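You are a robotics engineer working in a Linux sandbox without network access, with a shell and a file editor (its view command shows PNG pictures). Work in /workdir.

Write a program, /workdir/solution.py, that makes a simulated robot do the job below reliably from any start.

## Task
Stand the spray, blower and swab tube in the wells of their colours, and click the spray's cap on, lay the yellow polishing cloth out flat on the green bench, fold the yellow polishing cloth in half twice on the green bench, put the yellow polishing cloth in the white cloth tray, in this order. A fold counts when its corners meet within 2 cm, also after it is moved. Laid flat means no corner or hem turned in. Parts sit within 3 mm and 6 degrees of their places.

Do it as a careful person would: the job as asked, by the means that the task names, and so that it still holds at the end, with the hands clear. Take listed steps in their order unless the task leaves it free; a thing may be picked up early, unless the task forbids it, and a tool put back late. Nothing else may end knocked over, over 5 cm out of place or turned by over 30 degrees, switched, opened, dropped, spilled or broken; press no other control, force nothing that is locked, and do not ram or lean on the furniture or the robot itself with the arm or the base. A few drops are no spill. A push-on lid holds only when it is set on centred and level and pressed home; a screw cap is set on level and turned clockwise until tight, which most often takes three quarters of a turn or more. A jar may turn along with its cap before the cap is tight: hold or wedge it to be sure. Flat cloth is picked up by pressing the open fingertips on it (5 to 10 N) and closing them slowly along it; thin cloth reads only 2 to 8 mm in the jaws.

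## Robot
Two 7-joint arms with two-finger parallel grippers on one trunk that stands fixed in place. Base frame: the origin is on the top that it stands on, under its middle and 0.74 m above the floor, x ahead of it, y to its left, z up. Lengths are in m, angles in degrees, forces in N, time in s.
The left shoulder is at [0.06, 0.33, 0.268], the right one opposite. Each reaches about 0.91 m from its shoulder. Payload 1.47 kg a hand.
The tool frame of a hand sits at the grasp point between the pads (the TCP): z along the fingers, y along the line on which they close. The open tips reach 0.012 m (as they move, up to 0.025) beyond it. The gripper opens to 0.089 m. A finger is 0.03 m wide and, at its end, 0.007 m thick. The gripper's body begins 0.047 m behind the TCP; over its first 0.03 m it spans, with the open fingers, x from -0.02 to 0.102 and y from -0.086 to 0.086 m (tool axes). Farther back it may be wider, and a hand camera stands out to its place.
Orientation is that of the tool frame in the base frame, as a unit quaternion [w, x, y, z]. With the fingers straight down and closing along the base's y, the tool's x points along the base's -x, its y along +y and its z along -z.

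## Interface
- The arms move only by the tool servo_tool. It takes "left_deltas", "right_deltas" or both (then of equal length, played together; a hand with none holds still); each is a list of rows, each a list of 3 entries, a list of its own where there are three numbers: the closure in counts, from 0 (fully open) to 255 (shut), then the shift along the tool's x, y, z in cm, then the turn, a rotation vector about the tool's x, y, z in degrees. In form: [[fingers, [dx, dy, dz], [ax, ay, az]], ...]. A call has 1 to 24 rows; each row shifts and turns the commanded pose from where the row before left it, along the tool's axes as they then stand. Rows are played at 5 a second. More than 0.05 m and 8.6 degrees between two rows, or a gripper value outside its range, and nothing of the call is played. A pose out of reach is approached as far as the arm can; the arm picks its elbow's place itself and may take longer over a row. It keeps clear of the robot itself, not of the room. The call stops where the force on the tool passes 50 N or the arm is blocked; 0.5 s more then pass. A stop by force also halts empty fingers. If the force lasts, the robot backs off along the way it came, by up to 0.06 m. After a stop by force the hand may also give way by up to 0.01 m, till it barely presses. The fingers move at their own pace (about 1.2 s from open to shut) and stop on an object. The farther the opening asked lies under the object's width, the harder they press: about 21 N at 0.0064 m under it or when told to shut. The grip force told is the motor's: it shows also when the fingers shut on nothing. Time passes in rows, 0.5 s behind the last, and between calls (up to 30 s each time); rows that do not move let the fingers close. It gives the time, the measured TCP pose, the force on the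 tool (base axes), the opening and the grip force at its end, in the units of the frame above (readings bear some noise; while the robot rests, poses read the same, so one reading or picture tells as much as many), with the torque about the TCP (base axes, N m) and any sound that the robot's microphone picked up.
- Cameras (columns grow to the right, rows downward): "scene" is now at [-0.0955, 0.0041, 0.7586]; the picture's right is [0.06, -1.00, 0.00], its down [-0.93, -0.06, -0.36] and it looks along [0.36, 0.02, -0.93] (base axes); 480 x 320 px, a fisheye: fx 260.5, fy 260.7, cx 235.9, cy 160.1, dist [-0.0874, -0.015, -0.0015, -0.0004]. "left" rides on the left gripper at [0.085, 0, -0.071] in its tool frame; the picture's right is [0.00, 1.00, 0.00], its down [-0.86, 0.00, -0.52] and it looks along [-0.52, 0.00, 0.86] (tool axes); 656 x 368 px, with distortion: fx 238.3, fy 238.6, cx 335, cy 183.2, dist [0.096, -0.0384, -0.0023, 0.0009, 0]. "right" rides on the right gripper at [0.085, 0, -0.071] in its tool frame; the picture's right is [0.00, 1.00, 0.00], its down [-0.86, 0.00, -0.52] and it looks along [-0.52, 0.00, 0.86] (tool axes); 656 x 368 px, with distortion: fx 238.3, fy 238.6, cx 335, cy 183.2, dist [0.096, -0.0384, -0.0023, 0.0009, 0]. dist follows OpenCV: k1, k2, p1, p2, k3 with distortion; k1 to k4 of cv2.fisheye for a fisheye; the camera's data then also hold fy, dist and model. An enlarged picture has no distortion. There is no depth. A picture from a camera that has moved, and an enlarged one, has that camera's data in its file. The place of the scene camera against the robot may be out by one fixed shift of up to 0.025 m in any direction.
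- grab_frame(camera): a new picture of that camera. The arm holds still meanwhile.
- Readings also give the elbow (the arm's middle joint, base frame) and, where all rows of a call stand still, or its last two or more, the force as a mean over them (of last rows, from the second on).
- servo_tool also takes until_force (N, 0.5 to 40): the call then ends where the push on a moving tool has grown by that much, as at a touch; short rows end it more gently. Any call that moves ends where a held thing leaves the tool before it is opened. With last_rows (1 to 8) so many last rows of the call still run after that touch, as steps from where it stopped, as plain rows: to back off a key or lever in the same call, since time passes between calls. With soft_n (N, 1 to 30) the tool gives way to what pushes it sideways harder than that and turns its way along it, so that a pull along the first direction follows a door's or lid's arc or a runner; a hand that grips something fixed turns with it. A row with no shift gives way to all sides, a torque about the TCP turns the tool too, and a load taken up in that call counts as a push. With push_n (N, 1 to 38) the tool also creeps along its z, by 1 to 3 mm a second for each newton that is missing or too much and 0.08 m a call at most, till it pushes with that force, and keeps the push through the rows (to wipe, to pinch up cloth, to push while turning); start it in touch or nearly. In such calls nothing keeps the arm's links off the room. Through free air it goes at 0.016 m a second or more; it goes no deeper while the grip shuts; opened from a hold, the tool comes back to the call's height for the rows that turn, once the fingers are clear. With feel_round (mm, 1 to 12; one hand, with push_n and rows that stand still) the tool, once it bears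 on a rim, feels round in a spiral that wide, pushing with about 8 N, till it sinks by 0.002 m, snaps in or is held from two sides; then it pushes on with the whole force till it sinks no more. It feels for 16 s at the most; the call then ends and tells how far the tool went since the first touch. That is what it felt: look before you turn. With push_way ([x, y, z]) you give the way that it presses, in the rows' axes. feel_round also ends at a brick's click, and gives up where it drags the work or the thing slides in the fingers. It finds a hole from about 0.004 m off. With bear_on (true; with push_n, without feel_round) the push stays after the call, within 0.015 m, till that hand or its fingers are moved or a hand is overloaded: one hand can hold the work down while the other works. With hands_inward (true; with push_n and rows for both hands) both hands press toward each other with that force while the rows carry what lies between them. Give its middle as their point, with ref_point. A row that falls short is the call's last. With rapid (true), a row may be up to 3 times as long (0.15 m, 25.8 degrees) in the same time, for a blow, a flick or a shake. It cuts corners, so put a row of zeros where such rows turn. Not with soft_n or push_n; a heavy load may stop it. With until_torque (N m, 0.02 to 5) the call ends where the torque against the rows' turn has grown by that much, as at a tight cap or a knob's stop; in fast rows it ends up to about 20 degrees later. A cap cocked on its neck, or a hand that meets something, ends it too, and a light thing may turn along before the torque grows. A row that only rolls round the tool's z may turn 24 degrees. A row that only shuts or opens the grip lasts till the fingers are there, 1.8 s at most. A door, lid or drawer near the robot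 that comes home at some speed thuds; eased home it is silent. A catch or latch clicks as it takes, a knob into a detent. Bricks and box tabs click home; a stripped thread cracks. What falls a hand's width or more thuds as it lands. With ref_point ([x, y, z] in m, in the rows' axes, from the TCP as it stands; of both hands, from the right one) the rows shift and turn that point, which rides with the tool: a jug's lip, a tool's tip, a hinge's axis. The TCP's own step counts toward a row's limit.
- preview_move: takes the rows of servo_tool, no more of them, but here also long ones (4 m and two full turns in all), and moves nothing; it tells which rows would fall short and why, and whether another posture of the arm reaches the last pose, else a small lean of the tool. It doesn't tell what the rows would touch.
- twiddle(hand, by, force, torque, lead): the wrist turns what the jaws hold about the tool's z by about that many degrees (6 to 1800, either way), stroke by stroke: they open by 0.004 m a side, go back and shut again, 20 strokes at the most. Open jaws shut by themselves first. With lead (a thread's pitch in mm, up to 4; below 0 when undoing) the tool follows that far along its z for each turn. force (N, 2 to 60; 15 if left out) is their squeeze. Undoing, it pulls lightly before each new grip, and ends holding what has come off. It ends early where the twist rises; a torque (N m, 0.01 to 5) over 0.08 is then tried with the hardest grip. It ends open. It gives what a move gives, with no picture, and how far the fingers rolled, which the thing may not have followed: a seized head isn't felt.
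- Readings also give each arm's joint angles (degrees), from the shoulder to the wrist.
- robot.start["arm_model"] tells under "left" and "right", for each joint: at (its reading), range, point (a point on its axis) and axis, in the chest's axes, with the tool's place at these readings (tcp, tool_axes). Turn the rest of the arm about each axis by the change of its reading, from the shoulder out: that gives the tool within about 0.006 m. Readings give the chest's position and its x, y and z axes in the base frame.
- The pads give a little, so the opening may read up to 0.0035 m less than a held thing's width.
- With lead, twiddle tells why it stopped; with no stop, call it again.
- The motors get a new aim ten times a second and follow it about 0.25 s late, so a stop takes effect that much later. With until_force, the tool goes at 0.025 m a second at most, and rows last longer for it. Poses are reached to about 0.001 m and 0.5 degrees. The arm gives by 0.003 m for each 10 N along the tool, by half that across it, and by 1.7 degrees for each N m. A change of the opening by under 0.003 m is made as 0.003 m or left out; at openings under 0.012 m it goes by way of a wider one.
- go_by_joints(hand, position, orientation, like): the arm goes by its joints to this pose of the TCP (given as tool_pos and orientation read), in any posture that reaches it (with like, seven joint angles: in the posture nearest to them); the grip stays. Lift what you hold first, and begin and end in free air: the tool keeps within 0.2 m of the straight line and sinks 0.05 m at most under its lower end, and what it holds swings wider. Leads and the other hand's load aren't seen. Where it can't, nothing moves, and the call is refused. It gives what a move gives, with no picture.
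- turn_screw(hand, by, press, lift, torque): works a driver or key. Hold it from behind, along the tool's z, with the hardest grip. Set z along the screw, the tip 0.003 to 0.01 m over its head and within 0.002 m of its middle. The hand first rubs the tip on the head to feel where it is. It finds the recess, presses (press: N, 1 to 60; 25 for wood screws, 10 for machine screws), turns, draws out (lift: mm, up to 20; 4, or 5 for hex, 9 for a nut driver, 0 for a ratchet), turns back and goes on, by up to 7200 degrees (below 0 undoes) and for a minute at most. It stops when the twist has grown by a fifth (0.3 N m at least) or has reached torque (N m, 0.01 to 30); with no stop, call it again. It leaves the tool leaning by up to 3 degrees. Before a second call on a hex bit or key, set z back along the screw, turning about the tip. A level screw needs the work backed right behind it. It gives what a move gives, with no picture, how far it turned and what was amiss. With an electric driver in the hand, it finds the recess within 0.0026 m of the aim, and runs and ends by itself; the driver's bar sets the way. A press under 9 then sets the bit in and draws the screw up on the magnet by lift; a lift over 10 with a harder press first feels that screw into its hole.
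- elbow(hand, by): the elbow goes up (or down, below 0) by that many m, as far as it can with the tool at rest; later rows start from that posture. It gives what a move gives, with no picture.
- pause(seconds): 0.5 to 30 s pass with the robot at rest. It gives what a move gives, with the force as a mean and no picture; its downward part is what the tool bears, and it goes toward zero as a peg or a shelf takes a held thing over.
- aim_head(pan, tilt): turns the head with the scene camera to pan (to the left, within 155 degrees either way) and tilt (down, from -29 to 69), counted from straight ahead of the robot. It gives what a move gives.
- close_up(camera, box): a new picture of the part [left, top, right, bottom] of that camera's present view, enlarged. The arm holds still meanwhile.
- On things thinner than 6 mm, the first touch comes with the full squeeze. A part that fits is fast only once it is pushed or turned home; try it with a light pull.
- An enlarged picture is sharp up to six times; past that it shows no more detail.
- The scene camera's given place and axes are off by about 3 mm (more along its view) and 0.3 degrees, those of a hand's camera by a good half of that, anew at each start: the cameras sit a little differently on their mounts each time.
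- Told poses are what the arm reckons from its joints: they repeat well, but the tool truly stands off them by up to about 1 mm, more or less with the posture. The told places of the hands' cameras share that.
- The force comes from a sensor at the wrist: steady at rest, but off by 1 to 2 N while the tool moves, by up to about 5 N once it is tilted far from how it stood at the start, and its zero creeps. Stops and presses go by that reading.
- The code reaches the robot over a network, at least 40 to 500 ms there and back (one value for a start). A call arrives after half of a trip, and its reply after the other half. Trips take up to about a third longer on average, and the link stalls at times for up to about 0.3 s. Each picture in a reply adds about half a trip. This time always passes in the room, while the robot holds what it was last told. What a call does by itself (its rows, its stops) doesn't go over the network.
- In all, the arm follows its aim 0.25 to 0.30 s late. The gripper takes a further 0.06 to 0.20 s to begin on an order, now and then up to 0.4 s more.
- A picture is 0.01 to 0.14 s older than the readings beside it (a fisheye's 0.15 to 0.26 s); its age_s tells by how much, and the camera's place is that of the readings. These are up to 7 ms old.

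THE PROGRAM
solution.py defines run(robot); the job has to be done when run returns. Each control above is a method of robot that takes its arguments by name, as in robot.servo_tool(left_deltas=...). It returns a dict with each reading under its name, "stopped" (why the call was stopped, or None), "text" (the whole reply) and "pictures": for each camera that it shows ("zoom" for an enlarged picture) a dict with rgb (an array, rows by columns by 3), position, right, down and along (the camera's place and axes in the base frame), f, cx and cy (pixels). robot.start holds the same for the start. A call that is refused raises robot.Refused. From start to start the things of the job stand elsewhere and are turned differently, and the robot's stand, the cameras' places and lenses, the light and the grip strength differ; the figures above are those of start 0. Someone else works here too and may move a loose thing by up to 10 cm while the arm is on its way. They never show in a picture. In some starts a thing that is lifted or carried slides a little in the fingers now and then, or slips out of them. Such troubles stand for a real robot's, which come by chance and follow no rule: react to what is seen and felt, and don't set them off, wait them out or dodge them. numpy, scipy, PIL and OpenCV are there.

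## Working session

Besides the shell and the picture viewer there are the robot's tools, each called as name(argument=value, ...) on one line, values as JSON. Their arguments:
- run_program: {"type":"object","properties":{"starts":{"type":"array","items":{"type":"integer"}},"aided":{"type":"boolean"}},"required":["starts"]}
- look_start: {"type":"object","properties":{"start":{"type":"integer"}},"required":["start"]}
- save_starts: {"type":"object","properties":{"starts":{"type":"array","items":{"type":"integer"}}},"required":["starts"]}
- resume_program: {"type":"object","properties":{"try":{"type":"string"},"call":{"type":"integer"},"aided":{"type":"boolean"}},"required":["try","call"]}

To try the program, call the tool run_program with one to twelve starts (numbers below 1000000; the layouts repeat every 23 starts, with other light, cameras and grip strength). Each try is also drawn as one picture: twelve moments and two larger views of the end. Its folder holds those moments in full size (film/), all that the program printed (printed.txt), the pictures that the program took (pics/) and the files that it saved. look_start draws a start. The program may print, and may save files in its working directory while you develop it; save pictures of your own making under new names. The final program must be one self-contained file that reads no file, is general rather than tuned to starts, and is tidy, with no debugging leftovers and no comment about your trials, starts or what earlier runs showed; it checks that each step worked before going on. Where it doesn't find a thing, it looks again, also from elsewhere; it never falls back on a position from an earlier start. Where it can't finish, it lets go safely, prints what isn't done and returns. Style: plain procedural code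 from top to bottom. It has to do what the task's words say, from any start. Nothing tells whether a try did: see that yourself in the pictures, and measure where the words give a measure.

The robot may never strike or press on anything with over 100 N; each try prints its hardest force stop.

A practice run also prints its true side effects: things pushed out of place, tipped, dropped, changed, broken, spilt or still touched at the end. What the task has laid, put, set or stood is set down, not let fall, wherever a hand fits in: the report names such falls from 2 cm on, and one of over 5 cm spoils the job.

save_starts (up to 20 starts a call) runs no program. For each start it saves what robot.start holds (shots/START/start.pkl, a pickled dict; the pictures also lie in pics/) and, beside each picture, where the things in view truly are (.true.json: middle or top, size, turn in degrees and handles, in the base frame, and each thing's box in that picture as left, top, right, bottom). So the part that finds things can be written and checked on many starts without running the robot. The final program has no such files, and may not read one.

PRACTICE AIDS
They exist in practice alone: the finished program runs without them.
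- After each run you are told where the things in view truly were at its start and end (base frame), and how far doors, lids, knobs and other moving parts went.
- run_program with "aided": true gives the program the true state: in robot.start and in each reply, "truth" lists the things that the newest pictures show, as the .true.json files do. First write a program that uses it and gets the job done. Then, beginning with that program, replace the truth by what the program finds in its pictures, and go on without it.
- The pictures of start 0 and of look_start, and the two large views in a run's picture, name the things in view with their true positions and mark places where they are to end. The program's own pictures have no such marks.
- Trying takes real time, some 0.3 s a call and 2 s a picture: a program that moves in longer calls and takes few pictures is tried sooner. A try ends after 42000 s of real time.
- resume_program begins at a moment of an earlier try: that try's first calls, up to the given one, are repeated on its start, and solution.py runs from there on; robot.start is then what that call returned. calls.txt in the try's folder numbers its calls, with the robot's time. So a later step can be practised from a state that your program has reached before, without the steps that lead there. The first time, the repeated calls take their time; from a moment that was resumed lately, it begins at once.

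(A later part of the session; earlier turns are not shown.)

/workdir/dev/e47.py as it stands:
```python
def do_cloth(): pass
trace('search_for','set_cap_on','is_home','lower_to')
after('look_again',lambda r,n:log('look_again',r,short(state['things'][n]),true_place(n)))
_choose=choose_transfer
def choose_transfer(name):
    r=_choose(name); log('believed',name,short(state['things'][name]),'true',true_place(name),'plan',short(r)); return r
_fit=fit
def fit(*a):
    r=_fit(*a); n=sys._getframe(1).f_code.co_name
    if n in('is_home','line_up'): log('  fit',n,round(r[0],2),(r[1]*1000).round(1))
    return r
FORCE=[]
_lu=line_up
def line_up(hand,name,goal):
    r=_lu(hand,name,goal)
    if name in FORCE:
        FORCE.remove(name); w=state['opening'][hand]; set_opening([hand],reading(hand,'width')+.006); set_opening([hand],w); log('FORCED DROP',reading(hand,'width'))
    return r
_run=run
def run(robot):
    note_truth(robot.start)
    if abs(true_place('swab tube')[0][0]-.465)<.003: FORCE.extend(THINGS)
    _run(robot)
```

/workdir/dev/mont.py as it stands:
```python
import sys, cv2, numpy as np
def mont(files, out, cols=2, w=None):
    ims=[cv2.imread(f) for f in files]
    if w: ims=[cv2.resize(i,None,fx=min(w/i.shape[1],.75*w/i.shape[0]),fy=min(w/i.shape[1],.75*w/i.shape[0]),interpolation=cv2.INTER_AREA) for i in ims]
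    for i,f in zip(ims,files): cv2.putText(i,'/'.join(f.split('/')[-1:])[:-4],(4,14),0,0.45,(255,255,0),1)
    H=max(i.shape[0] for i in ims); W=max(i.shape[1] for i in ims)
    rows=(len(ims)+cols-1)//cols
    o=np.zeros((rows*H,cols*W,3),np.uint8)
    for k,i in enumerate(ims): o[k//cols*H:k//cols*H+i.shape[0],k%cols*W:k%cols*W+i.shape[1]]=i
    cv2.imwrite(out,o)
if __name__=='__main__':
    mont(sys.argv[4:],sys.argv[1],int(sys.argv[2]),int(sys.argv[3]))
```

```bash
cd /workdir && sh dev/build.sh dev/clothlog.py dev/hooks.py dev/e47.py && echo ok && cat src/c_bench.py
```

```text
ok


# ---------------------------------------------------------------- the things on the bench

# Each thing is round: its coloured bands and its bulk are lists of (height, radius). The middle of the pads
# takes it at "grip" (height, thickness) where it stands, else at "waist". A thing's place is a pair (foot, axis).
THINGS = {
    "spray": dict(colour="pale", radius=0.017, height=0.11, grip=(0.068, 0.0335), waist=(0.062, 0.0335), bands=[
        ("blue", [(0, 0.0168), (0.0145, 0.0168)]), ("blue", [(0.0563, 0.0173), (0.079, 0.0168), (0.086, 0.008)])],
        bulk=[(0.086, 0.017), (0.116, 0.0135)], mark=("navy", 0.064)),
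    "blower": dict(colour="red", radius=0.023, height=0.125, grip=(0.081, 0.014), waist=(0.03, 0.046), bands=[
        ("red", [(0, 0.023), (0.0432, 0.023), (0.075, 0.007)]), ("dark", [(0.077, 0.0073), (0.124, 0.002)])],
        bulk=[(0.055, 0.023), (0.075, 0.016), (0.125, 0.007)], mark=("red", 0.01)),
    "swab tube": dict(colour="green", radius=0.0145, height=0.09, grip=(0.07, 0.029), waist=(0.055, 0.028), bands=[
        ("green", [(0, 0.0138), (0.0325, 0.0138)]), ("green", [(0.07, 0.0138), (0.08, 0.0145), (0.09, 0.0145)])],
        bulk=[(0.09, 0.015)], mark=("green", 0.026)),
    "cap": dict(colour="navy", radius=0.0135, height=0.03, grip=(0.024, 0.0266), waist=(0.024, 0.0266), bands=[
        ("navy", [(0, 0.0133), (0.0285, 0.0133)])],
        bulk=[(0.03, 0.0135)], mark=("navy", 0.015))}
WELL_OF = {"spray": "blue", "blower": "red", "swab tube": "green"}
WELL_RADIUS = {"green": 0.0187, "red": 0.0278, "blue": 0.0217}
WELL_FLOOR, WELL_RIM = 0.005, 0.0335
TRAY_HALF, TRAY_FLOOR, TRAY_RIM = vec(0.12, 0.10, 0), 0.004, 0.025
CIRCLE = np.array([heading(angle)[:2] for angle in range(0, 360, 12)])


def round_parts(bands, foot, axis=UP):
    a = unit(cross(axis, [0.3, 0.5, 0.01]))
    ring = CIRCLE @ [a, cross(axis, a)]
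    return [(colour, np.vstack([foot + height * axis + radius * ring for height, radius in profile]))
            for colour, profile in bands]


def thing_parts(name, foot, axis=UP):
    return round_parts(THINGS[name]["bands"], foot, axis)


def middle_of(name, place):
    return place[0] + place[1] * THINGS[name]["height"] / 2


def thing_points(name, place):
    return np.vstack([points for _, points in thing_parts(name, *place)])


def thing_spheres(name, place):
    """Spheres (x, y, z, radius) along a thing's axis that make up its bulk."""
    thing = THINGS[name]
    heights = np.arange(0.008, thing["height"], 0.012)
    radii = [next(radius for top, radius in thing["bulk"] if top >= height) for height in heights]
    return [(*(place[0] + max(height, 0.7 * radius) * place[1]), radius) for height, radius in zip(heights, radii)]


def well_parts(colour, middle):
    radius = WELL_RADIUS[colour]
    return round_parts([(colour, [(WELL_FLOOR, radius), (WELL_RIM, radius)])], at_height(middle, 0))


def tray_parts(x, y, yaw):
    corners = vec(*itertools.product((-1, 1), (-1, 1), (0,))) * TRAY_HALF @ turn(UP, yaw).T + [x, y, 0]
    return [("white", np.vstack([corners + 0.002 * UP, corners + TRAY_RIM * UP]))]


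def in_work_area(point):
    return WALL_X < point[0] < 0.75 and abs(point[1]) < 0.6


def find_wells(picture):
    """The middles of the rack's wells by colour, or None: three rings in a close row."""
    rings = {colour: [] for colour in WELL_RADIUS}
    for colour, found in rings.items():
        for pixel in blobs(picture, colour):
            guess = point_under(picture, pixel, 0.02)
            if in_work_area(guess):
                found.append(fit(picture, lambda v: well_parts(colour, v), guess[:2], [0.008] * 2))
    for trio in sorted(itertools.product(*rings.values()), key=lambda trio: -sum(score for score, _ in trio)):
        gaps = sorted(norm(a[1] - b[1]) for a, b in itertools.combinations(trio, 2))
        if min(score for score, _ in trio) > 0.5 and gaps[1] < 0.075 and gaps[0] + gaps[1] - gaps[2] < 0.003:
            return {colour: at_height(middle, WELL_FLOOR) for colour, (_, middle) in zip(rings, trio)}
    return None


def find_tray(picture):
    """The tray's (x, y, yaw), or None."""
    fits = [fit(picture, lambda v: tray_parts(*v), [*guess[:2], yaw], [0.02, 0.02, 8])
            for guess in (point_under(picture, pixel, 0.015) for pixel in blobs(picture, "white", 3000))
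            if in_work_area(guess) for yaw in (0, 45, 90, 135)]
    score, place = best_of(fits)
    return place if score > 0.55 and in_view(picture, tray_parts(*place)[0][1]).all() else None


def without_others(picture, name):
    """A picture without the wells and the other things whose colour could be taken for this one's."""
    parts = [part for colour, middle in state["wells"].items() for part in well_parts(colour, middle)]
    if name == "cap" and "spray" in state["things"]:
        parts += thing_parts("spray", *state["things"]["spray"])
    return blank(picture, parts)


def floor_at(point):
    """The height of what a loose thing rests on there."""
    x, y, yaw = state["tray"]
    if any(norm((point - middle)[:2]) < 0.03 for middle in state["wells"].values()):
        return WELL_FLOOR
    inside = np.all(np.abs((point - [x, y, 0]) @ turn(UP, yaw))[:2] < TRAY_HALF[:2])
    return TRAY_FLOOR if inside else 0.0


def fit_standing(picture, name, guess, reach=0.008):
    z = floor_at(guess)
    score, found = fit(picture, lambda v: thing_parts(name, at_height(v, z)), guess[:2], [reach] * 2)
    return score, (at_height(found, z), UP)


def fit_lying(picture, name, middle, yaw, reach=0.008):
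    thing = THINGS[name]

    def place(v):
        centre = at_height(v, floor_at(middle) + thing["radius"])
        return centre - heading(v[2]) * thing["height"] / 2, heading(v[2])
    score, found = fit(picture, lambda v: thing_parts(name, *place(v)), [*middle[:2], yaw], [reach, reach, 15])
    (foot, axis), (colour, height) = place(found), thing["mark"]
    mark = foot + height * axis + thing["radius"] * unit(cross(cross(axis, picture["position"] - foot), axis))
    return score * (0.7 + 0.3 * sample(picture["colour"][colour], project(picture, [[mark]]))[0, 0]), (foot, axis)


def fit_near(picture, name, place, reach):
    """The score and the place of a thing that stands or lies about as it does in a given place."""
    if abs(place[1][2]) > 0.5:
        return fit_standing(picture, name, place[0], reach)
    return fit_lying(picture, name, middle_of(name, place), yaw_of(place[1]), reach)


def find_thing(picture, name):
    """The score and the place of a loose thing's best match in a picture, standing or lying."""
    thing = THINGS[name]
    spots = [(pixel, (profile[0][0] + profile[-1][0]) / 2)
             for pixel in blobs(picture, thing["colour"]) for _, profile in thing["bands"]]
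    guesses = [point_under(picture, pixel, height) for pixel, height in spots]
    best = best_of(fit_standing(picture, name, guess) for guess in guesses if in_work_area(guess))
    if best[0] < (0.8 if name == "cap" else 0.6):
        guesses = [(point_under(picture, pixel, thing["radius"]) + heading(yaw) * (thing["height"] / 2 - height), yaw)
                   for pixel, height in spots for yaw in range(0, 360, 20)]
        guesses = [(middle, yaw) for middle, yaw in guesses if in_work_area(middle)]
        guesses.sort(key=lambda guess: -contrast(picture, thing_parts(
            name, guess[0] - heading(guess[1]) * thing["height"] / 2, heading(guess[1])), 4))
        fits = [fit_lying(picture, name, *guess) for guess in guesses[:4]]
        foot, axis = best_of(fits)[1]
        fits += [fit_lying(picture, name, foot + share * thing["height"] * axis, yaw_of(-axis)) for share in (0.3, 0.5)]
        best = best_of([best] + [(score - 0.08, place) for score, place in fits])
    return best


def end_for_end(name, place):
    return place[0] + THINGS[name]["height"] * place[1], -place[1]


def as_known(name, place):
    """The cap looks the same either way round from afar, so it keeps the way that is known of it."""
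    known = state["things"].get(name, place)
    return end_for_end(name, place) if name == "cap" and place[1] @ known[1] < 0 else place


def as_seen(picture, place):
    """The cap's place, the right way round by what an enlarged picture shows of its nearer end: its foot is hollow."""
    foot, axis = place
    sight = unit(picture["position"] - foot)
    end = foot + (sight @ axis > 0) * THINGS["cap"]["height"] * axis
    across = end + np.linspace(-0.012, 0.012, 13)[:, None] * unit(cross(axis, sight))
    light = sample(picture["light"], project(picture, [across]))[0]
    hollow = light[3:-3].mean() < 0.68 * min(light[0], light[-1])
    return end_for_end("cap", place) if abs(sight @ axis) > 0.25 and hollow == (sight @ axis > 0) else place


def spot_things(picture):
    """Notes the place of each loose thing that a picture shows, and returns their names.

    From some sides a lying thing looks much like a standing or a turned one, so it is then still taken to lie so."""
    seen = []
    for name in THINGS:
        if name not in state["done"]:
            known, cleared = state["things"].get(name), without_others(picture, name)
            score, place = find_thing(cleared, name)
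            if known and abs(known[1][2]) < 0.5:
                still = fit_near(cleared, name, known, 0.005)
                score, place = still if still[0] > score - 0.15 else (score, place)
            if score > (0.6 if known and not in_view(picture, thing_points(name, known)).all() else 0.3):
                state["things"][name] = as_known(name, place)
                seen.append(name)
    return seen


def lookouts():
    """Hands and their poses from which, taken together, the whole bench is seen."""
    return [("right", (vec(0.40, -0.27, 0.33), downward(90, 20))),
            ("right", (vec(0.38, -0.20, 0.26), downward(0, -10))),
            ("right", (vec(0.52, -0.36, 0.28), downward(-5, 5))),
            ("right", (vec(0.29, -0.14, 0.26), downward(50, -12))),
            ("right", (vec(0.30, -0.52, 0.26), downward(-50, -15))),
            ("right", (vec(0.45, -0.02, 0.33), downward(20, 15))),
            ("left", (vec(0.42, 0.20, 0.36), downward(0, 15))),
            ("left", (vec(0.29, 0.14, 0.26), downward(-50, -12)))]


def raise_elbows(hands):
    """Brings up elbows that have drifted aside, lest they swing back to the wall."""
    for hand in hands:
        if abs(reading(hand, "joint angles")[2]) > 12:
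            command("elbow", hand=hand, by=0.1)


def rise(hand):
    """Takes a hand up to travel height."""
    pose = pose_of(hand)
    if pose[0][2] < TRAVEL_Z - 0.01:
        raise_elbows([hand])
        glide(*({hand: step} for step in approach(hand, pose)[2::-1]))


def park(hand):
    rise(hand)
    swing(hand, (vec(0.36, 0.52 * SIDE[hand], 0.27), downward(30 * SIDE[hand], -5)))


def send_alone(hand, pose):
    """Takes an empty hand to a pose in free air, with the other hand out of its way."""
    other = HANDS[hand == "left"]
    if pose_of(other)[0][1] * SIDE[other] < 0.4:
        park(other)
    rise(hand)
    swing(hand, pose)


def look_from(hand, pose):
    """Takes a picture from a pose, and notes where it shows the bench's top."""
    state["opening"][hand] = OPEN
    send_alone(hand, pose)
    if reading(hand, "width") < OPEN - 0.003:
        set_opening([hand], OPEN)
    if hand not in state["mount"]:
        calibrate_camera(hand)
    picture = photograph(hand)
    state["bench"] = state["bench"] | (sample(picture["colour"]["bench"], project(picture, bench_grid(0.005))) > 0.5)
    return picture


def survey_bench():
    """Looks from one place after another until the rack, the tray and the loose things are found."""
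    pictures = []
    for lookout in lookouts():
        pictures.append(look_from(*lookout))
        state["wells"] = state["wells"] or find_wells(pictures[-1])
        if state["tray"] is None:
            state["tray"] = find_tray(pictures[-1])
        while pictures and state["wells"] and state["tray"] is not None:
            spot_things(pictures.pop(0))
        if len(state["things"]) == len(THINGS):
            break
    if pictures:
        raise Trouble("the rack or the tray was not found")
    bearing = yaw_of(state["wells"]["red"] - shoulder("right"))
    over = at_height(state["wells"]["red"], TRAVEL_Z) + 0.1 * heading(bearing), downward(bearing, -15)
    picture = look_from("right", unfolded("right", over))
    rings = [points for colour, middle in state["wells"].items() for _, points in well_parts(colour, middle)]
    state["wells"] = find_wells(close_up("right", rings, 20)) or find_wells(picture) or state["wells"]


def search_for(name):
    for lookout in lookouts():
        if name in spot_things(look_from(*lookout)):
            return
    raise Trouble(f"the {name} was not found")


def bench_posts(but=None):
    """Upright cylinders (x, y, radius, top) that cover what stands on the bench."""
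    posts = robot_posts() + [(*middle[:2], WELL_RADIUS[colour], WELL_RIM) for colour, middle in state["wells"].items()]
    x, y, yaw = state["tray"]
    rim = [TRAY_HALF * [a, b, 0] for a in np.linspace(-1, 1, 21) for b in np.linspace(-1, 1, 17)
           if 1 in (abs(a), abs(b))]
    posts += [(*(turn(UP, yaw) @ point + [x, y, 0])[:2], 0.003, TRAY_RIM) for point in rim]
    for name, (foot, axis) in state["things"].items():
        if name != but and axis[2] > 0.5:
            posts += [(*foot[:2], radius, foot[2] + top) for top, radius in THINGS[name]["bulk"]]
        elif name != but:
            posts += [(x, y, radius, z + radius) for x, y, z, radius in thing_spheres(name, (foot, axis))]
    return np.array(posts)
```

run_program(starts=[121,127,123], aided=true)

```text
start 121: the program ran to its end; ended at 143 s after 100 calls; force stops 0; side effects: none; picture: runs/108_start121/film.png
truly, at the start (base frame, m): cleaner spray middle [0.263, -0.387, 0.055], turned 149.0 degrees; dust blower middle [0.416, -0.375, 0.063], turned 36.0 degrees; swab tube middle [0.543, -0.376, 0.045], turned 139.0 degrees; spray cap middle [0.155, -0.214, 0.015], turned -44.0 degrees; yellow polishing cloth middle [0.298, 0.138, 0.019], its own corners [[0.346, 0.118, 0.001], [0.392, 0.181, 0.006], [0.191, 0.151, 0.003], [0.254, 0.013, 0.001]], 25% lying open; green bench top [0.21, 0.0, 0.0], turned 90.0 degrees; white cloth tray top [0.43, -0.22, 0.004], turned 90.0 degrees; white cloth tray middle [0.43, -0.22, 0.013], turned 90.0 degrees
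truly, at the end (base frame, m): cleaner spray middle [0.241, -0.25, 0.06], turned 164.0 degrees; dust blower middle [0.24, -0.186, 0.068], turned 36.0 degrees; swab tube middle [0.24, -0.125, 0.05], turned 171.0 degrees; spray cap middle [0.241, -0.25, 0.106], turned -74.0 degrees; yellow polishing cloth middle [0.298, 0.138, 0.019], its own corners [[0.346, 0.118, 0.001], [0.392, 0.181, 0.006], [0.191, 0.151, 0.003], [0.254, 0.013, 0.001]], 25% lying open; green bench top [0.21, 0.0, 0.0], turned 90.0 degrees; white cloth tray top [0.43, -0.22, 0.004], turned 90.0 degrees; red test lead middle [0.258, 0.61, 0.003]; red plug middle [0.131, 0.584, 0.006], turned 90.0 degrees; yellow test lead middle [0.258, 0.726, 0.003]; red plug middle [0.131, 0.636, 0.006], turned 90.0 degrees; yellow plug middle [0.134, 0.7, 0.006], turned 90.0 degrees; white cloth tray middle [0.43, -0.22, 0.013], turned 90.0 degrees; yellow plug middle [0.134, 0.752, 0.006], turned 90.0 degrees

start 127: the program ran to its end; ended at 142 s after 98 calls; force stops 0; side effects: none; picture: runs/108_start127/film.png
truly, at the start (base frame, m): cleaner spray middle [0.241, -0.262, 0.055], turned 45.0 degrees; dust blower middle [0.027, -0.126, 0.063], turned -64.0 degrees; swab tube middle [0.388, -0.328, 0.045], turned 174.0 degrees; spray cap middle [0.553, -0.341, 0.015], turned 82.0 degrees; yellow polishing cloth middle [0.362, 0.184, 0.019], its own corners [[0.398, 0.154, 0.001], [0.467, 0.185, 0.015], [0.318, 0.245, 0.001], [0.305, 0.075, 0.001]], 22% lying open; green bench top [0.21, 0.05, 0.0], turned 90.0 degrees; white cloth tray top [0.43, -0.17, 0.004], turned 90.0 degrees; white cloth tray middle [0.43, -0.17, 0.013], turned 90.0 degrees
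truly, at the end (base frame, m): cleaner spray middle [0.24, -0.199, 0.06], turned 45.0 degrees; dust blower middle [0.24, -0.137, 0.068], turned -65.0 degrees; swab tube middle [0.241, -0.076, 0.05], turned -156.0 degrees; spray cap middle [0.24, -0.199, 0.106], turned 83.0 degrees; yellow polishing cloth middle [0.362, 0.184, 0.019], its own corners [[0.398, 0.154, 0.001], [0.467, 0.185, 0.015], [0.318, 0.245, 0.001], [0.305, 0.075, 0.001]], 22% lying open; green bench top [0.21, 0.05, 0.0], turned 90.0 degrees; white cloth tray top [0.43, -0.17, 0.004], turned 90.0 degrees; red test lead middle [0.258, 0.66, 0.003]; red plug middle [0.131, 0.634, 0.006], turned 90.0 degrees; red plug middle [0.131, 0.686, 0.006], turned 90.0 degrees; yellow test lead middle [0.258, 0.776, 0.003]; yellow plug middle [0.134, 0.75, 0.006], turned 90.0 degrees; white cloth tray middle [0.43, -0.17, 0.013], turned 90.0 degrees; yellow plug middle [0.134, 0.802, 0.006], turned 90.0 degrees

start 123: the program ran to its end; ended at 243 s after 154 calls; force stops 0; side effects: none; picture: runs/108_start123/film.png
truly, at the start (base frame, m): cleaner spray middle [0.206, -0.312, 0.055], turned 63.0 degrees; dust blower middle [0.328, -0.324, 0.063], turned -52.0 degrees; swab tube middle [0.465, -0.325, 0.045], turned -62.0 degrees; spray cap middle [0.138, -0.251, 0.015], turned 120.0 degrees; yellow polishing cloth middle [0.368, 0.213, 0.02], its own corners [[0.439, 0.17, 0.001], [0.473, 0.241, 0.009], [0.273, 0.253, 0.001], [0.362, 0.115, 0.001]], 23% lying open; green bench top [0.21, 0.05, 0.0], turned 90.0 degrees; white cloth tray top [0.43, -0.17, 0.004], turned 90.0 degrees; white cloth tray middle [0.43, -0.17, 0.013], turned 90.0 degrees
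truly, at the end (base frame, m): cleaner spray middle [0.24, -0.2, 0.06], turned 62.0 degrees; dust blower middle [0.061, -0.249, 0.022], turned -107.0 degrees; swab tube middle [0.239, -0.076, 0.05], turned -39.0 degrees; spray cap middle [0.128, -0.292, 0.015], turned 104.0 degrees; yellow polishing cloth middle [0.368, 0.213, 0.02], its own corners [[0.439, 0.17, 0.001], [0.473, 0.241, 0.009], [0.273, 0.253, 0.001], [0.362, 0.115, 0.001]], 23% lying open; green bench top [0.21, 0.05, 0.0], turned 90.0 degrees; white cloth tray top [0.43, -0.17, 0.004], turned 90.0 degrees; red test lead middle [0.258, 0.66, 0.003]; red plug middle [0.131, 0.634, 0.006], turned 90.0 degrees; red plug middle [0.131, 0.686, 0.006], turned 90.0 degrees; yellow test lead middle [0.258, 0.776, 0.003]; yellow plug middle [0.134, 0.75, 0.006], turned 90.0 degrees; white cloth tray middle [0.43, -0.17, 0.013], turned 90.0 degrees; yellow plug middle [0.134, 0.802, 0.006], turned 90.0 degrees
truly, parts that move: door lever turns from 0 (shut) to 40 (open) degrees: -0 at the start, -0 to -0 on the way, -0 at the end
Not done: putting the blower in its place, as there is no room to grip the blower.
Not done: putting the cap in its place, as there is no room to grip the cap.
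```

```bash
cd /workdir && cut -c1-260 runs/108_start123/printed.txt | head -60
```

```text
Not done: putting the blower in its place, as there is no room to grip the blower.
Not done: putting the cap in its place, as there is no room to grip the cap.
```

```bash
cd /workdir && ls runs/108_start123/; cut -c1-240 runs/108_start123/log.txt | head -70
```

```text
calls.txt
film
film.png
log.txt
pics
printed.txt
solution.py
[8 12s 12r] believed spray ([0.2058, -0.3107, 0.0],[0.0, 0.0, 1.0]) true ([0.206, -0.312, 0.055], 0) plan (right,30,-30,30)
[20 31s 27r]   fit line_up 0.72 [ 0.2 -0.7]
[21 32s 28r] line_up [ 0.2 -0.7]
[23 36s 31r] FORCED DROP 0.0
[24 37s 32r] transfer (spray,(right,30,-30,30)) -> True
[26 39s 34r]   fit is_home 0.67 [-0.1 -0.8]
[26 39s 34r] is_home (right,spray) -> True
[26 39s 34r] home spray ([0.24, -0.2, 0.06], 0)
[26 39s 34r] believed blower ([0.328, -0.3234, 0.0],[0.0, 0.0, 1.0]) true ([0.328, -0.324, 0.063], 0) plan (right,45,-10,45)
[39 59s 51r]   fit line_up 0.48 [ 0.1 -0.3]
[40 61s 52r] line_up [ 0.1 -0.3]
[42 64s 54r] FORCED DROP 0.0
[43 65s 56r] transfer (blower,(right,45,-10,45)) -> True
[45 67s 58r]   fit is_home 0.09 [ 9.7 -3.1]
[47 68s 60r]   fit is_home 0.09 [-1.4  7.7]
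[47 68s 60r] is_home (right,blower) -> False
[51 77s 67r] search_for (blower) -> None
[54 81s 72r] look_again True ([0.0023, -0.2303, 0.023],[0.9586, -0.2849, 0.0]) ([0.061, -0.249, 0.022], 91)
[54 81s 73r] believed blower ([0.0023, -0.2303, 0.023],[0.9586, -0.2849, 0.0]) true ([0.061, -0.249, 0.022], 91) plan None
[54 81s 73r] TROUBLE there is no room to grip the blower
[54 81s 74r] believed swab tube ([0.4642, -0.3253, 0.0],[0.0, 0.0, 1.0]) true ([0.465, -0.325, 0.045], 0) plan (right,30,0,30)
[66 104s 94r]   fit line_up 0.56 [ 0.  -0.4]
[67 106s 95r] line_up [ 0.  -0.4]
[69 109s 97r] FORCED DROP 0.0
[70 111s 98r] transfer (swab tube,(right,30,0,30)) -> True
[71 112s 99r] ELBOW right [-0.064, -0.363, 0.5368] [25.3, -34.3, 25.7, 145.8, 15.3, 66.9, 10.5] [0.2409, -0.0751, 0.2221]
[72 112s 100r]   fit is_home 0.06 [-4.6  0.2]
[73 114s 101r] ELBOW right [-0.0659, -0.3649, 0.5351] [25.1, -35.1, 24.8, 142.1, 14.6, 71.2, 10.8] [0.2409, -0.0735, 0.2468]
[74 114s 101r]   fit is_home 0.06 [-7.2  1. ]
[74 114s 101r] is_home (right,swab tube) -> False
[75 117s 103r] ELBOW right [-0.0659, -0.3649, 0.5351] [25.1, -35.0, 24.8, 142.1, 14.6, 71.2, 10.8] [0.2409, -0.0733, 0.2466]
[80 127s 112r] search_for (swab tube) -> None
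[89 142s 125r] look_again True ([0.2449, -0.028, 0.0145],[0.1421, 0.9899, 0.0]) ([0.25, 0.016, 0.015], 89)
[89 142s 127r] believed swab tube ([0.2449, -0.028, 0.0145],[0.1421, 0.9899, 0.0]) true ([0.25, 0.016, 0.015], 89) plan (right,81.83,-30,75)([0.17, 0.14, 0.0],[0.0, 0.0, 1.0])
[102 172s 153r] STOP servo_tool stopped in row 7 (right hand): touch
[102 172s 153r] lower_to (right,([0.1654, 0.1227, 0.06],[])) -> -0.0007
[103 174s 154r] transfer (swab tube,(right,81.83,-30,75)([0.17, 0.14, 0.0],[0.0, 0.0, 1.0])) -> True
[103 174s 155r] believed swab tube ([0.17, 0.14, 0.0],[0.0, 0.0, 1.0]) true ([0.169, 0.141, 0.045], 0) plan (right,60,0,60)
[117 198s 176r]   fit line_up 0.54 [-0.3 -0.6]
[118 200s 177r] line_up [-0.3 -0.6]
[119 203s 181r] STOP servo_tool stopped in row 12 (right hand): touch
[119 203s 181r] lower_to (right,([0.2407, -0.0748, 0.085],[])) -> 0.0163
[120 204s 182r] STOP servo_tool stopped in row 2 (right hand): touch
[120 204s 182r] lower_to (right,([0.2407, -0.0748, 0.085],[])) -> 0.0163
[121 206s 183r] transfer (swab tube,(right,60,0,60)) -> True
[123 207s 184r]   fit is_home 0.75 [-1.  -0.8]
[123 207s 184r] is_home (right,swab tube) -> True
[123 207s 184r] home swab tube ([0.239, -0.076, 0.05], 0)
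[128 212s 189r] look_again True ([0.1286, -0.2909, 0.0],[0.0, 0.0, 1.0]) ([0.128, -0.292, 0.015], 0)
[128 212s 189r] believed cap ([0.1286, -0.2909, 0.0],[0.0, 0.0, 1.0]) true ([0.128, -0.292, 0.015], 0) plan None
[128 212s 189r] TROUBLE there is no room to grip the cap
[134 218s 196r] look_again True ([0.0022, -0.2304, 0.023],[0.9576, -0.2881, 0.0]) ([0.061, -0.249, 0.022], 91)
[134 218s 196r] believed blower ([0.0022, -0.2304, 0.023],[0.9576, -0.2881, 0.0]) true ([0.061, -0.249, 0.022], 91) plan None
[134 218s 196r] TROUBLE there is no room to grip the blower
[134 218s 196r] believed cap ([0.1286, -0.2909, 0.0],[0.0, 0.0, 1.0]) true ([0.128, -0.292, 0.015], 0) plan None
[140 225s 203r] look_again True ([0.1286, -0.2909, 0.0],[0.0, 0.0, 1.0]) ([0.128, -0.292, 0.015], 0)
[140 225s 203r] believed cap ([0.1286, -0.2909, 0.0],[0.0, 0.0, 1.0]) true ([0.128, -0.292, 0.015], 0) plan None
[140 225s 203r] TROUBLE there is no room to grip the cap
[146 230s 209r] look_again True ([0.002, -0.2304, 0.023],[0.9577, -0.2878, 0.0]) ([0.061, -0.249, 0.022], 91)
[146 230s 209r] believed blower ([0.002, -0.2304, 0.023],[0.9577, -0.2878, 0.0]) true ([0.061, -0.249, 0.022], 91) plan None
[146 230s 210r] TROUBLE there is no room to grip the blower
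[146 230s 210r] believed cap ([0.1286, -0.2909, 0.0],[0.0, 0.0, 1.0]) true ([0.128, -0.292, 0.015], 0) plan None
[152 237s 216r] look_again True ([0.1286, -0.2909, 0.0],[0.0, 0.0, 1.0]) ([0.128, -0.292, 0.015], 0)
[152 237s 216r] believed cap ([0.1286, -0.2909, 0.0],[0.0, 0.0, 1.0]) true ([0.128, -0.292, 0.015], 0) plan None
[152 237s 216r] TROUBLE there is no room to grip the cap
```

```bash
cd /workdir; cat src/*.py > solution.py; grep -n -i "stop\|force" runs/097_start125/calls.txt | grep -v "until_force\|touch" | cut -c1-220 | head; head -c 600 runs/097_start125/calls.txt; python3 dev/tops.py runs/097_start125 m.png; cat dev/tops.py
```

```text
1 3.6 s go_by_joints
2 9.4 s go_by_joints
3 9.7 s grab_frame
4 10.1 s close_up
5 10.5 s grab_frame
6 15.9 s go_by_joints
7 16.1 s grab_frame
8 18.2 s go_by_joints
9 18.5 s grab_frame
10 18.9 s close_up
11 22.4 s go_by_joints
12 24.7 s servo_tool
13 24.9 s grab_frame
14 27.1 s servo_tool
15 27.3 s grab_frame
16 28.3 s close_up
17 30.3 s servo_tool
18 32.1 s servo_tool
19 33.9 s servo_tool
20 35.1 s servo_tool
21 37.7 s servo_tool
22 38.0 s close_up
23 39.1 s servo_tool
24 42.3 s servo_tool
25 44.3 s servo_tool
26 45.5 s servo_tool
27 46.9 s servo_tool
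28 47.1 s close_up
29 49.7 s servo_tool
30 63
# usage: tops.py rundir out [from to]  : top views of the cloth from the zoom pictures of a clean run
exec(open('/workdir/dev/off.py').read())
import json,re
d=sys.argv[1]; lo,hi=(int(sys.argv[3]),int(sys.argv[4])) if len(sys.argv)>3 else (0,99999)
V=[]
for f in sorted(glob.glob(d+'/pics/*_zoom.json'),key=lambda f:int(os.path.basename(f).split('_')[0])):
    n=int(os.path.basename(f).split('_')[0]); j=json.load(open(f))
    if not lo<=n<=hi: continue
    p=dict(position=vec(*j['position']),axes=np.array([j['right'],j['down'],j['along']]),f=j.get('f',j.get('fx')),cx=j['cx'],cy=j['cy'],dist=np.zeros(5)); p['fy']=j.get('fy',p['f'])
    if abs(p['axes'][0][1]+1)>.01 or p['position'][2]<.33 or p['f']>940: continue
    im=cv2.imread(f[:-5]+'.png'); x,y=np.mgrid[.65:.11:-.003,.47:-.16:-.003]
    t=np.ascontiguousarray(sample(np.float32(im),project(p,np.stack([x,y,0*x+.003],-1))).astype(np.uint8))
    cv2.putText(t,str(n),(2,12),0,.45,(255,255,255),1); V.append(t)
C=7; V+=[0*V[0]]*(-len(V)%C)
cv2.imwrite(sys.argv[2],np.vstack([np.hstack(V[i:i+C]) for i in range(0,len(V),C)])); print(len(V))
```

View /workdir/m.png

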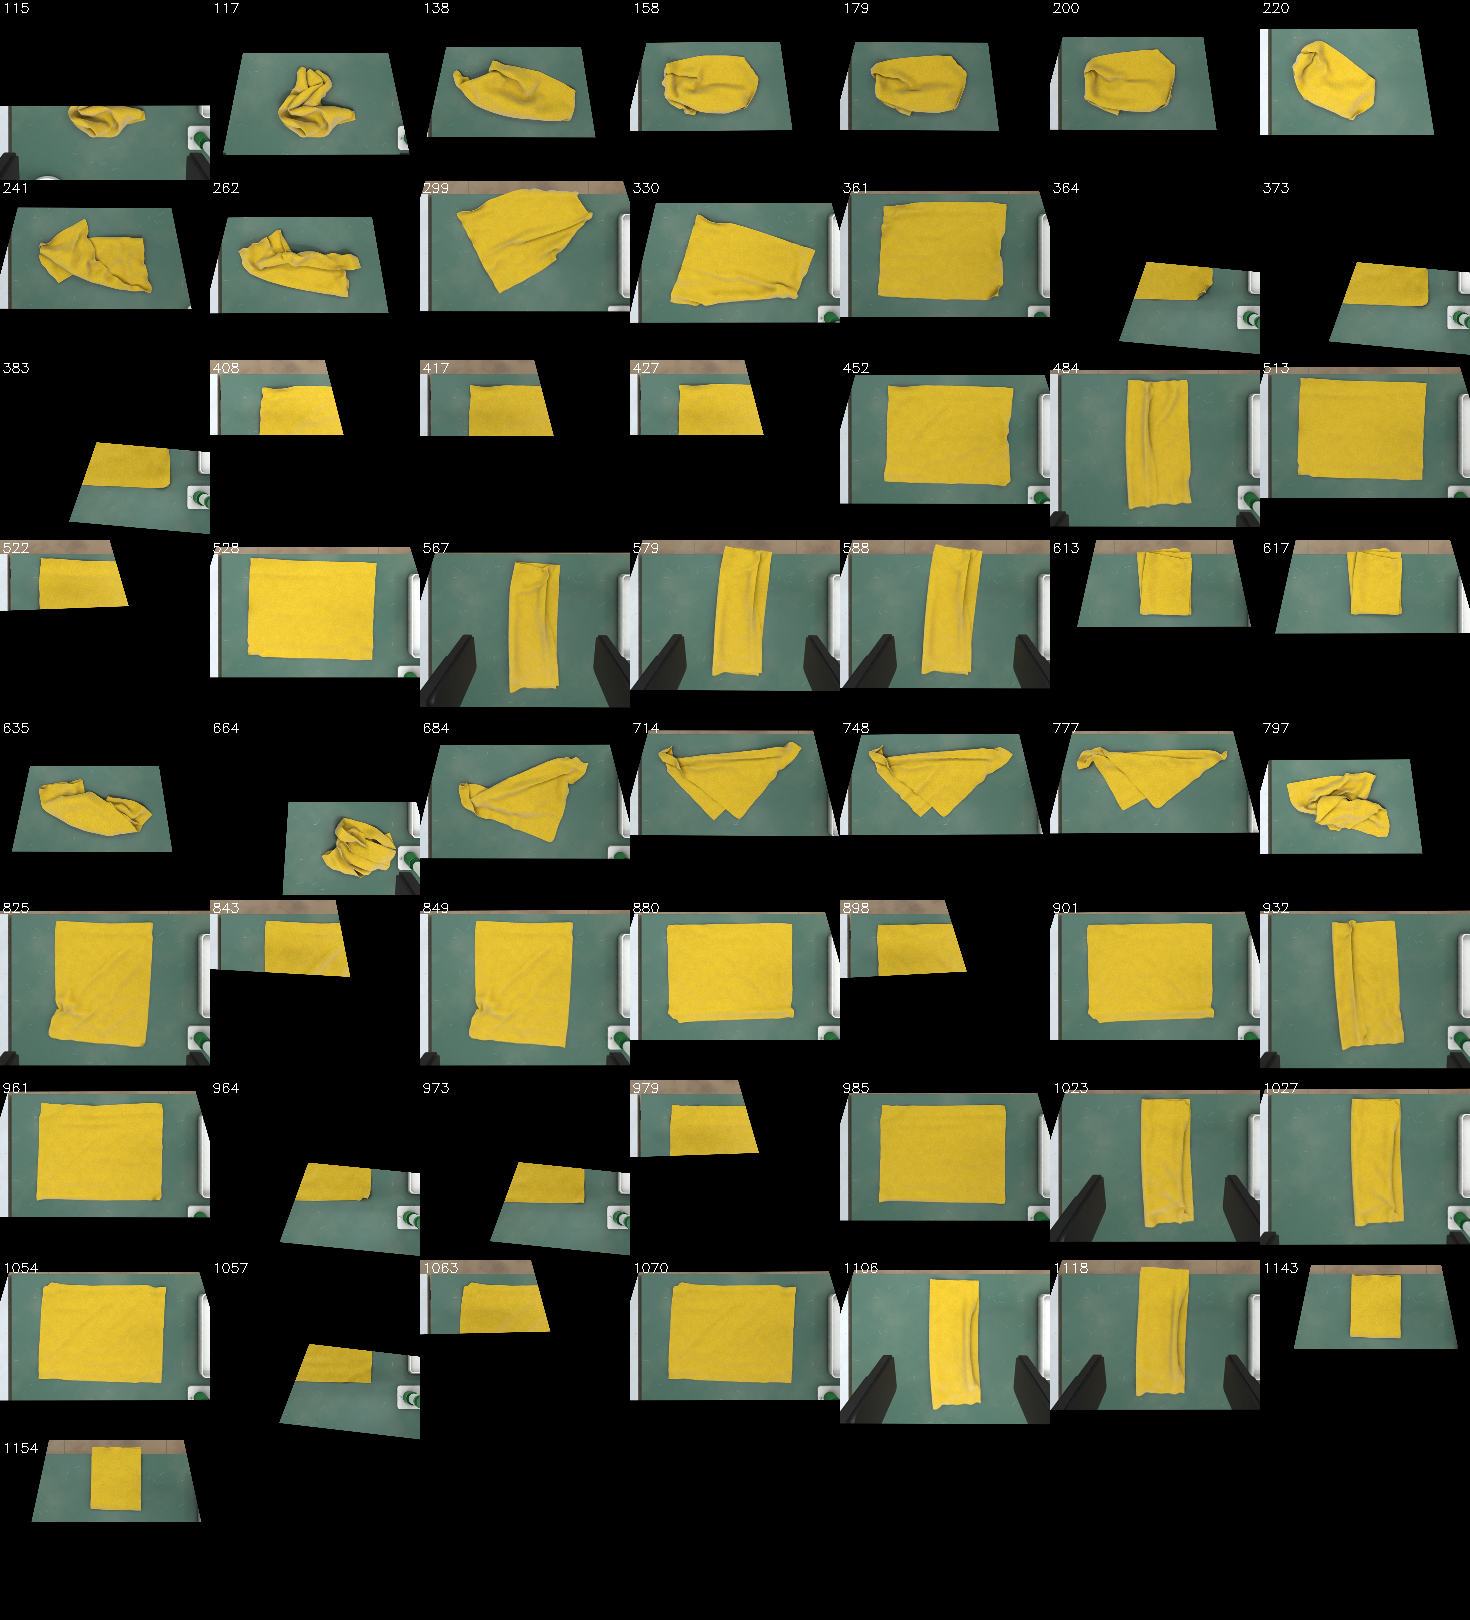

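```bash
cd /workdir && ls runs/097_start127/pics | grep png | awk -F_ '$1>=470' | sort -n | tr '\n' ' '
```

```text
480_left.png 481_zoom.png 483_left.png 484_zoom.png 486_left.png 487_zoom.png 489_left.png 490_zoom.png 492_left.png 493_zoom.png 495_left.png 496_zoom.png 501_left.png 508_right.png 519_left.png 520_right.png 532_left.png 533_zoom.png 534_zoom.png 535_zoom.png 536_left.png 544_left.png 545_zoom.png 553_left.png 557_left.png 565_right.png 569_left.png 570_zoom.png 571_zoom.png 572_left.png 581_left.png 582_zoom.png 589_left.png 598_right.png 
```

```bash
cd /workdir && P=runs/097_start127/pics; python3 dev/mont.py m.png 3 520 $P/496_zoom.png $P/519_left.png $P/520_right.png $P/533_zoom.png $P/534_zoom.png $P/535_zoom.png $P/545_zoom.png $P/557_left.png $P/570_zoom.png $P/571_zoom.png $P/582_zoom.png $P/598_right.png
```

```text
(no output)
```

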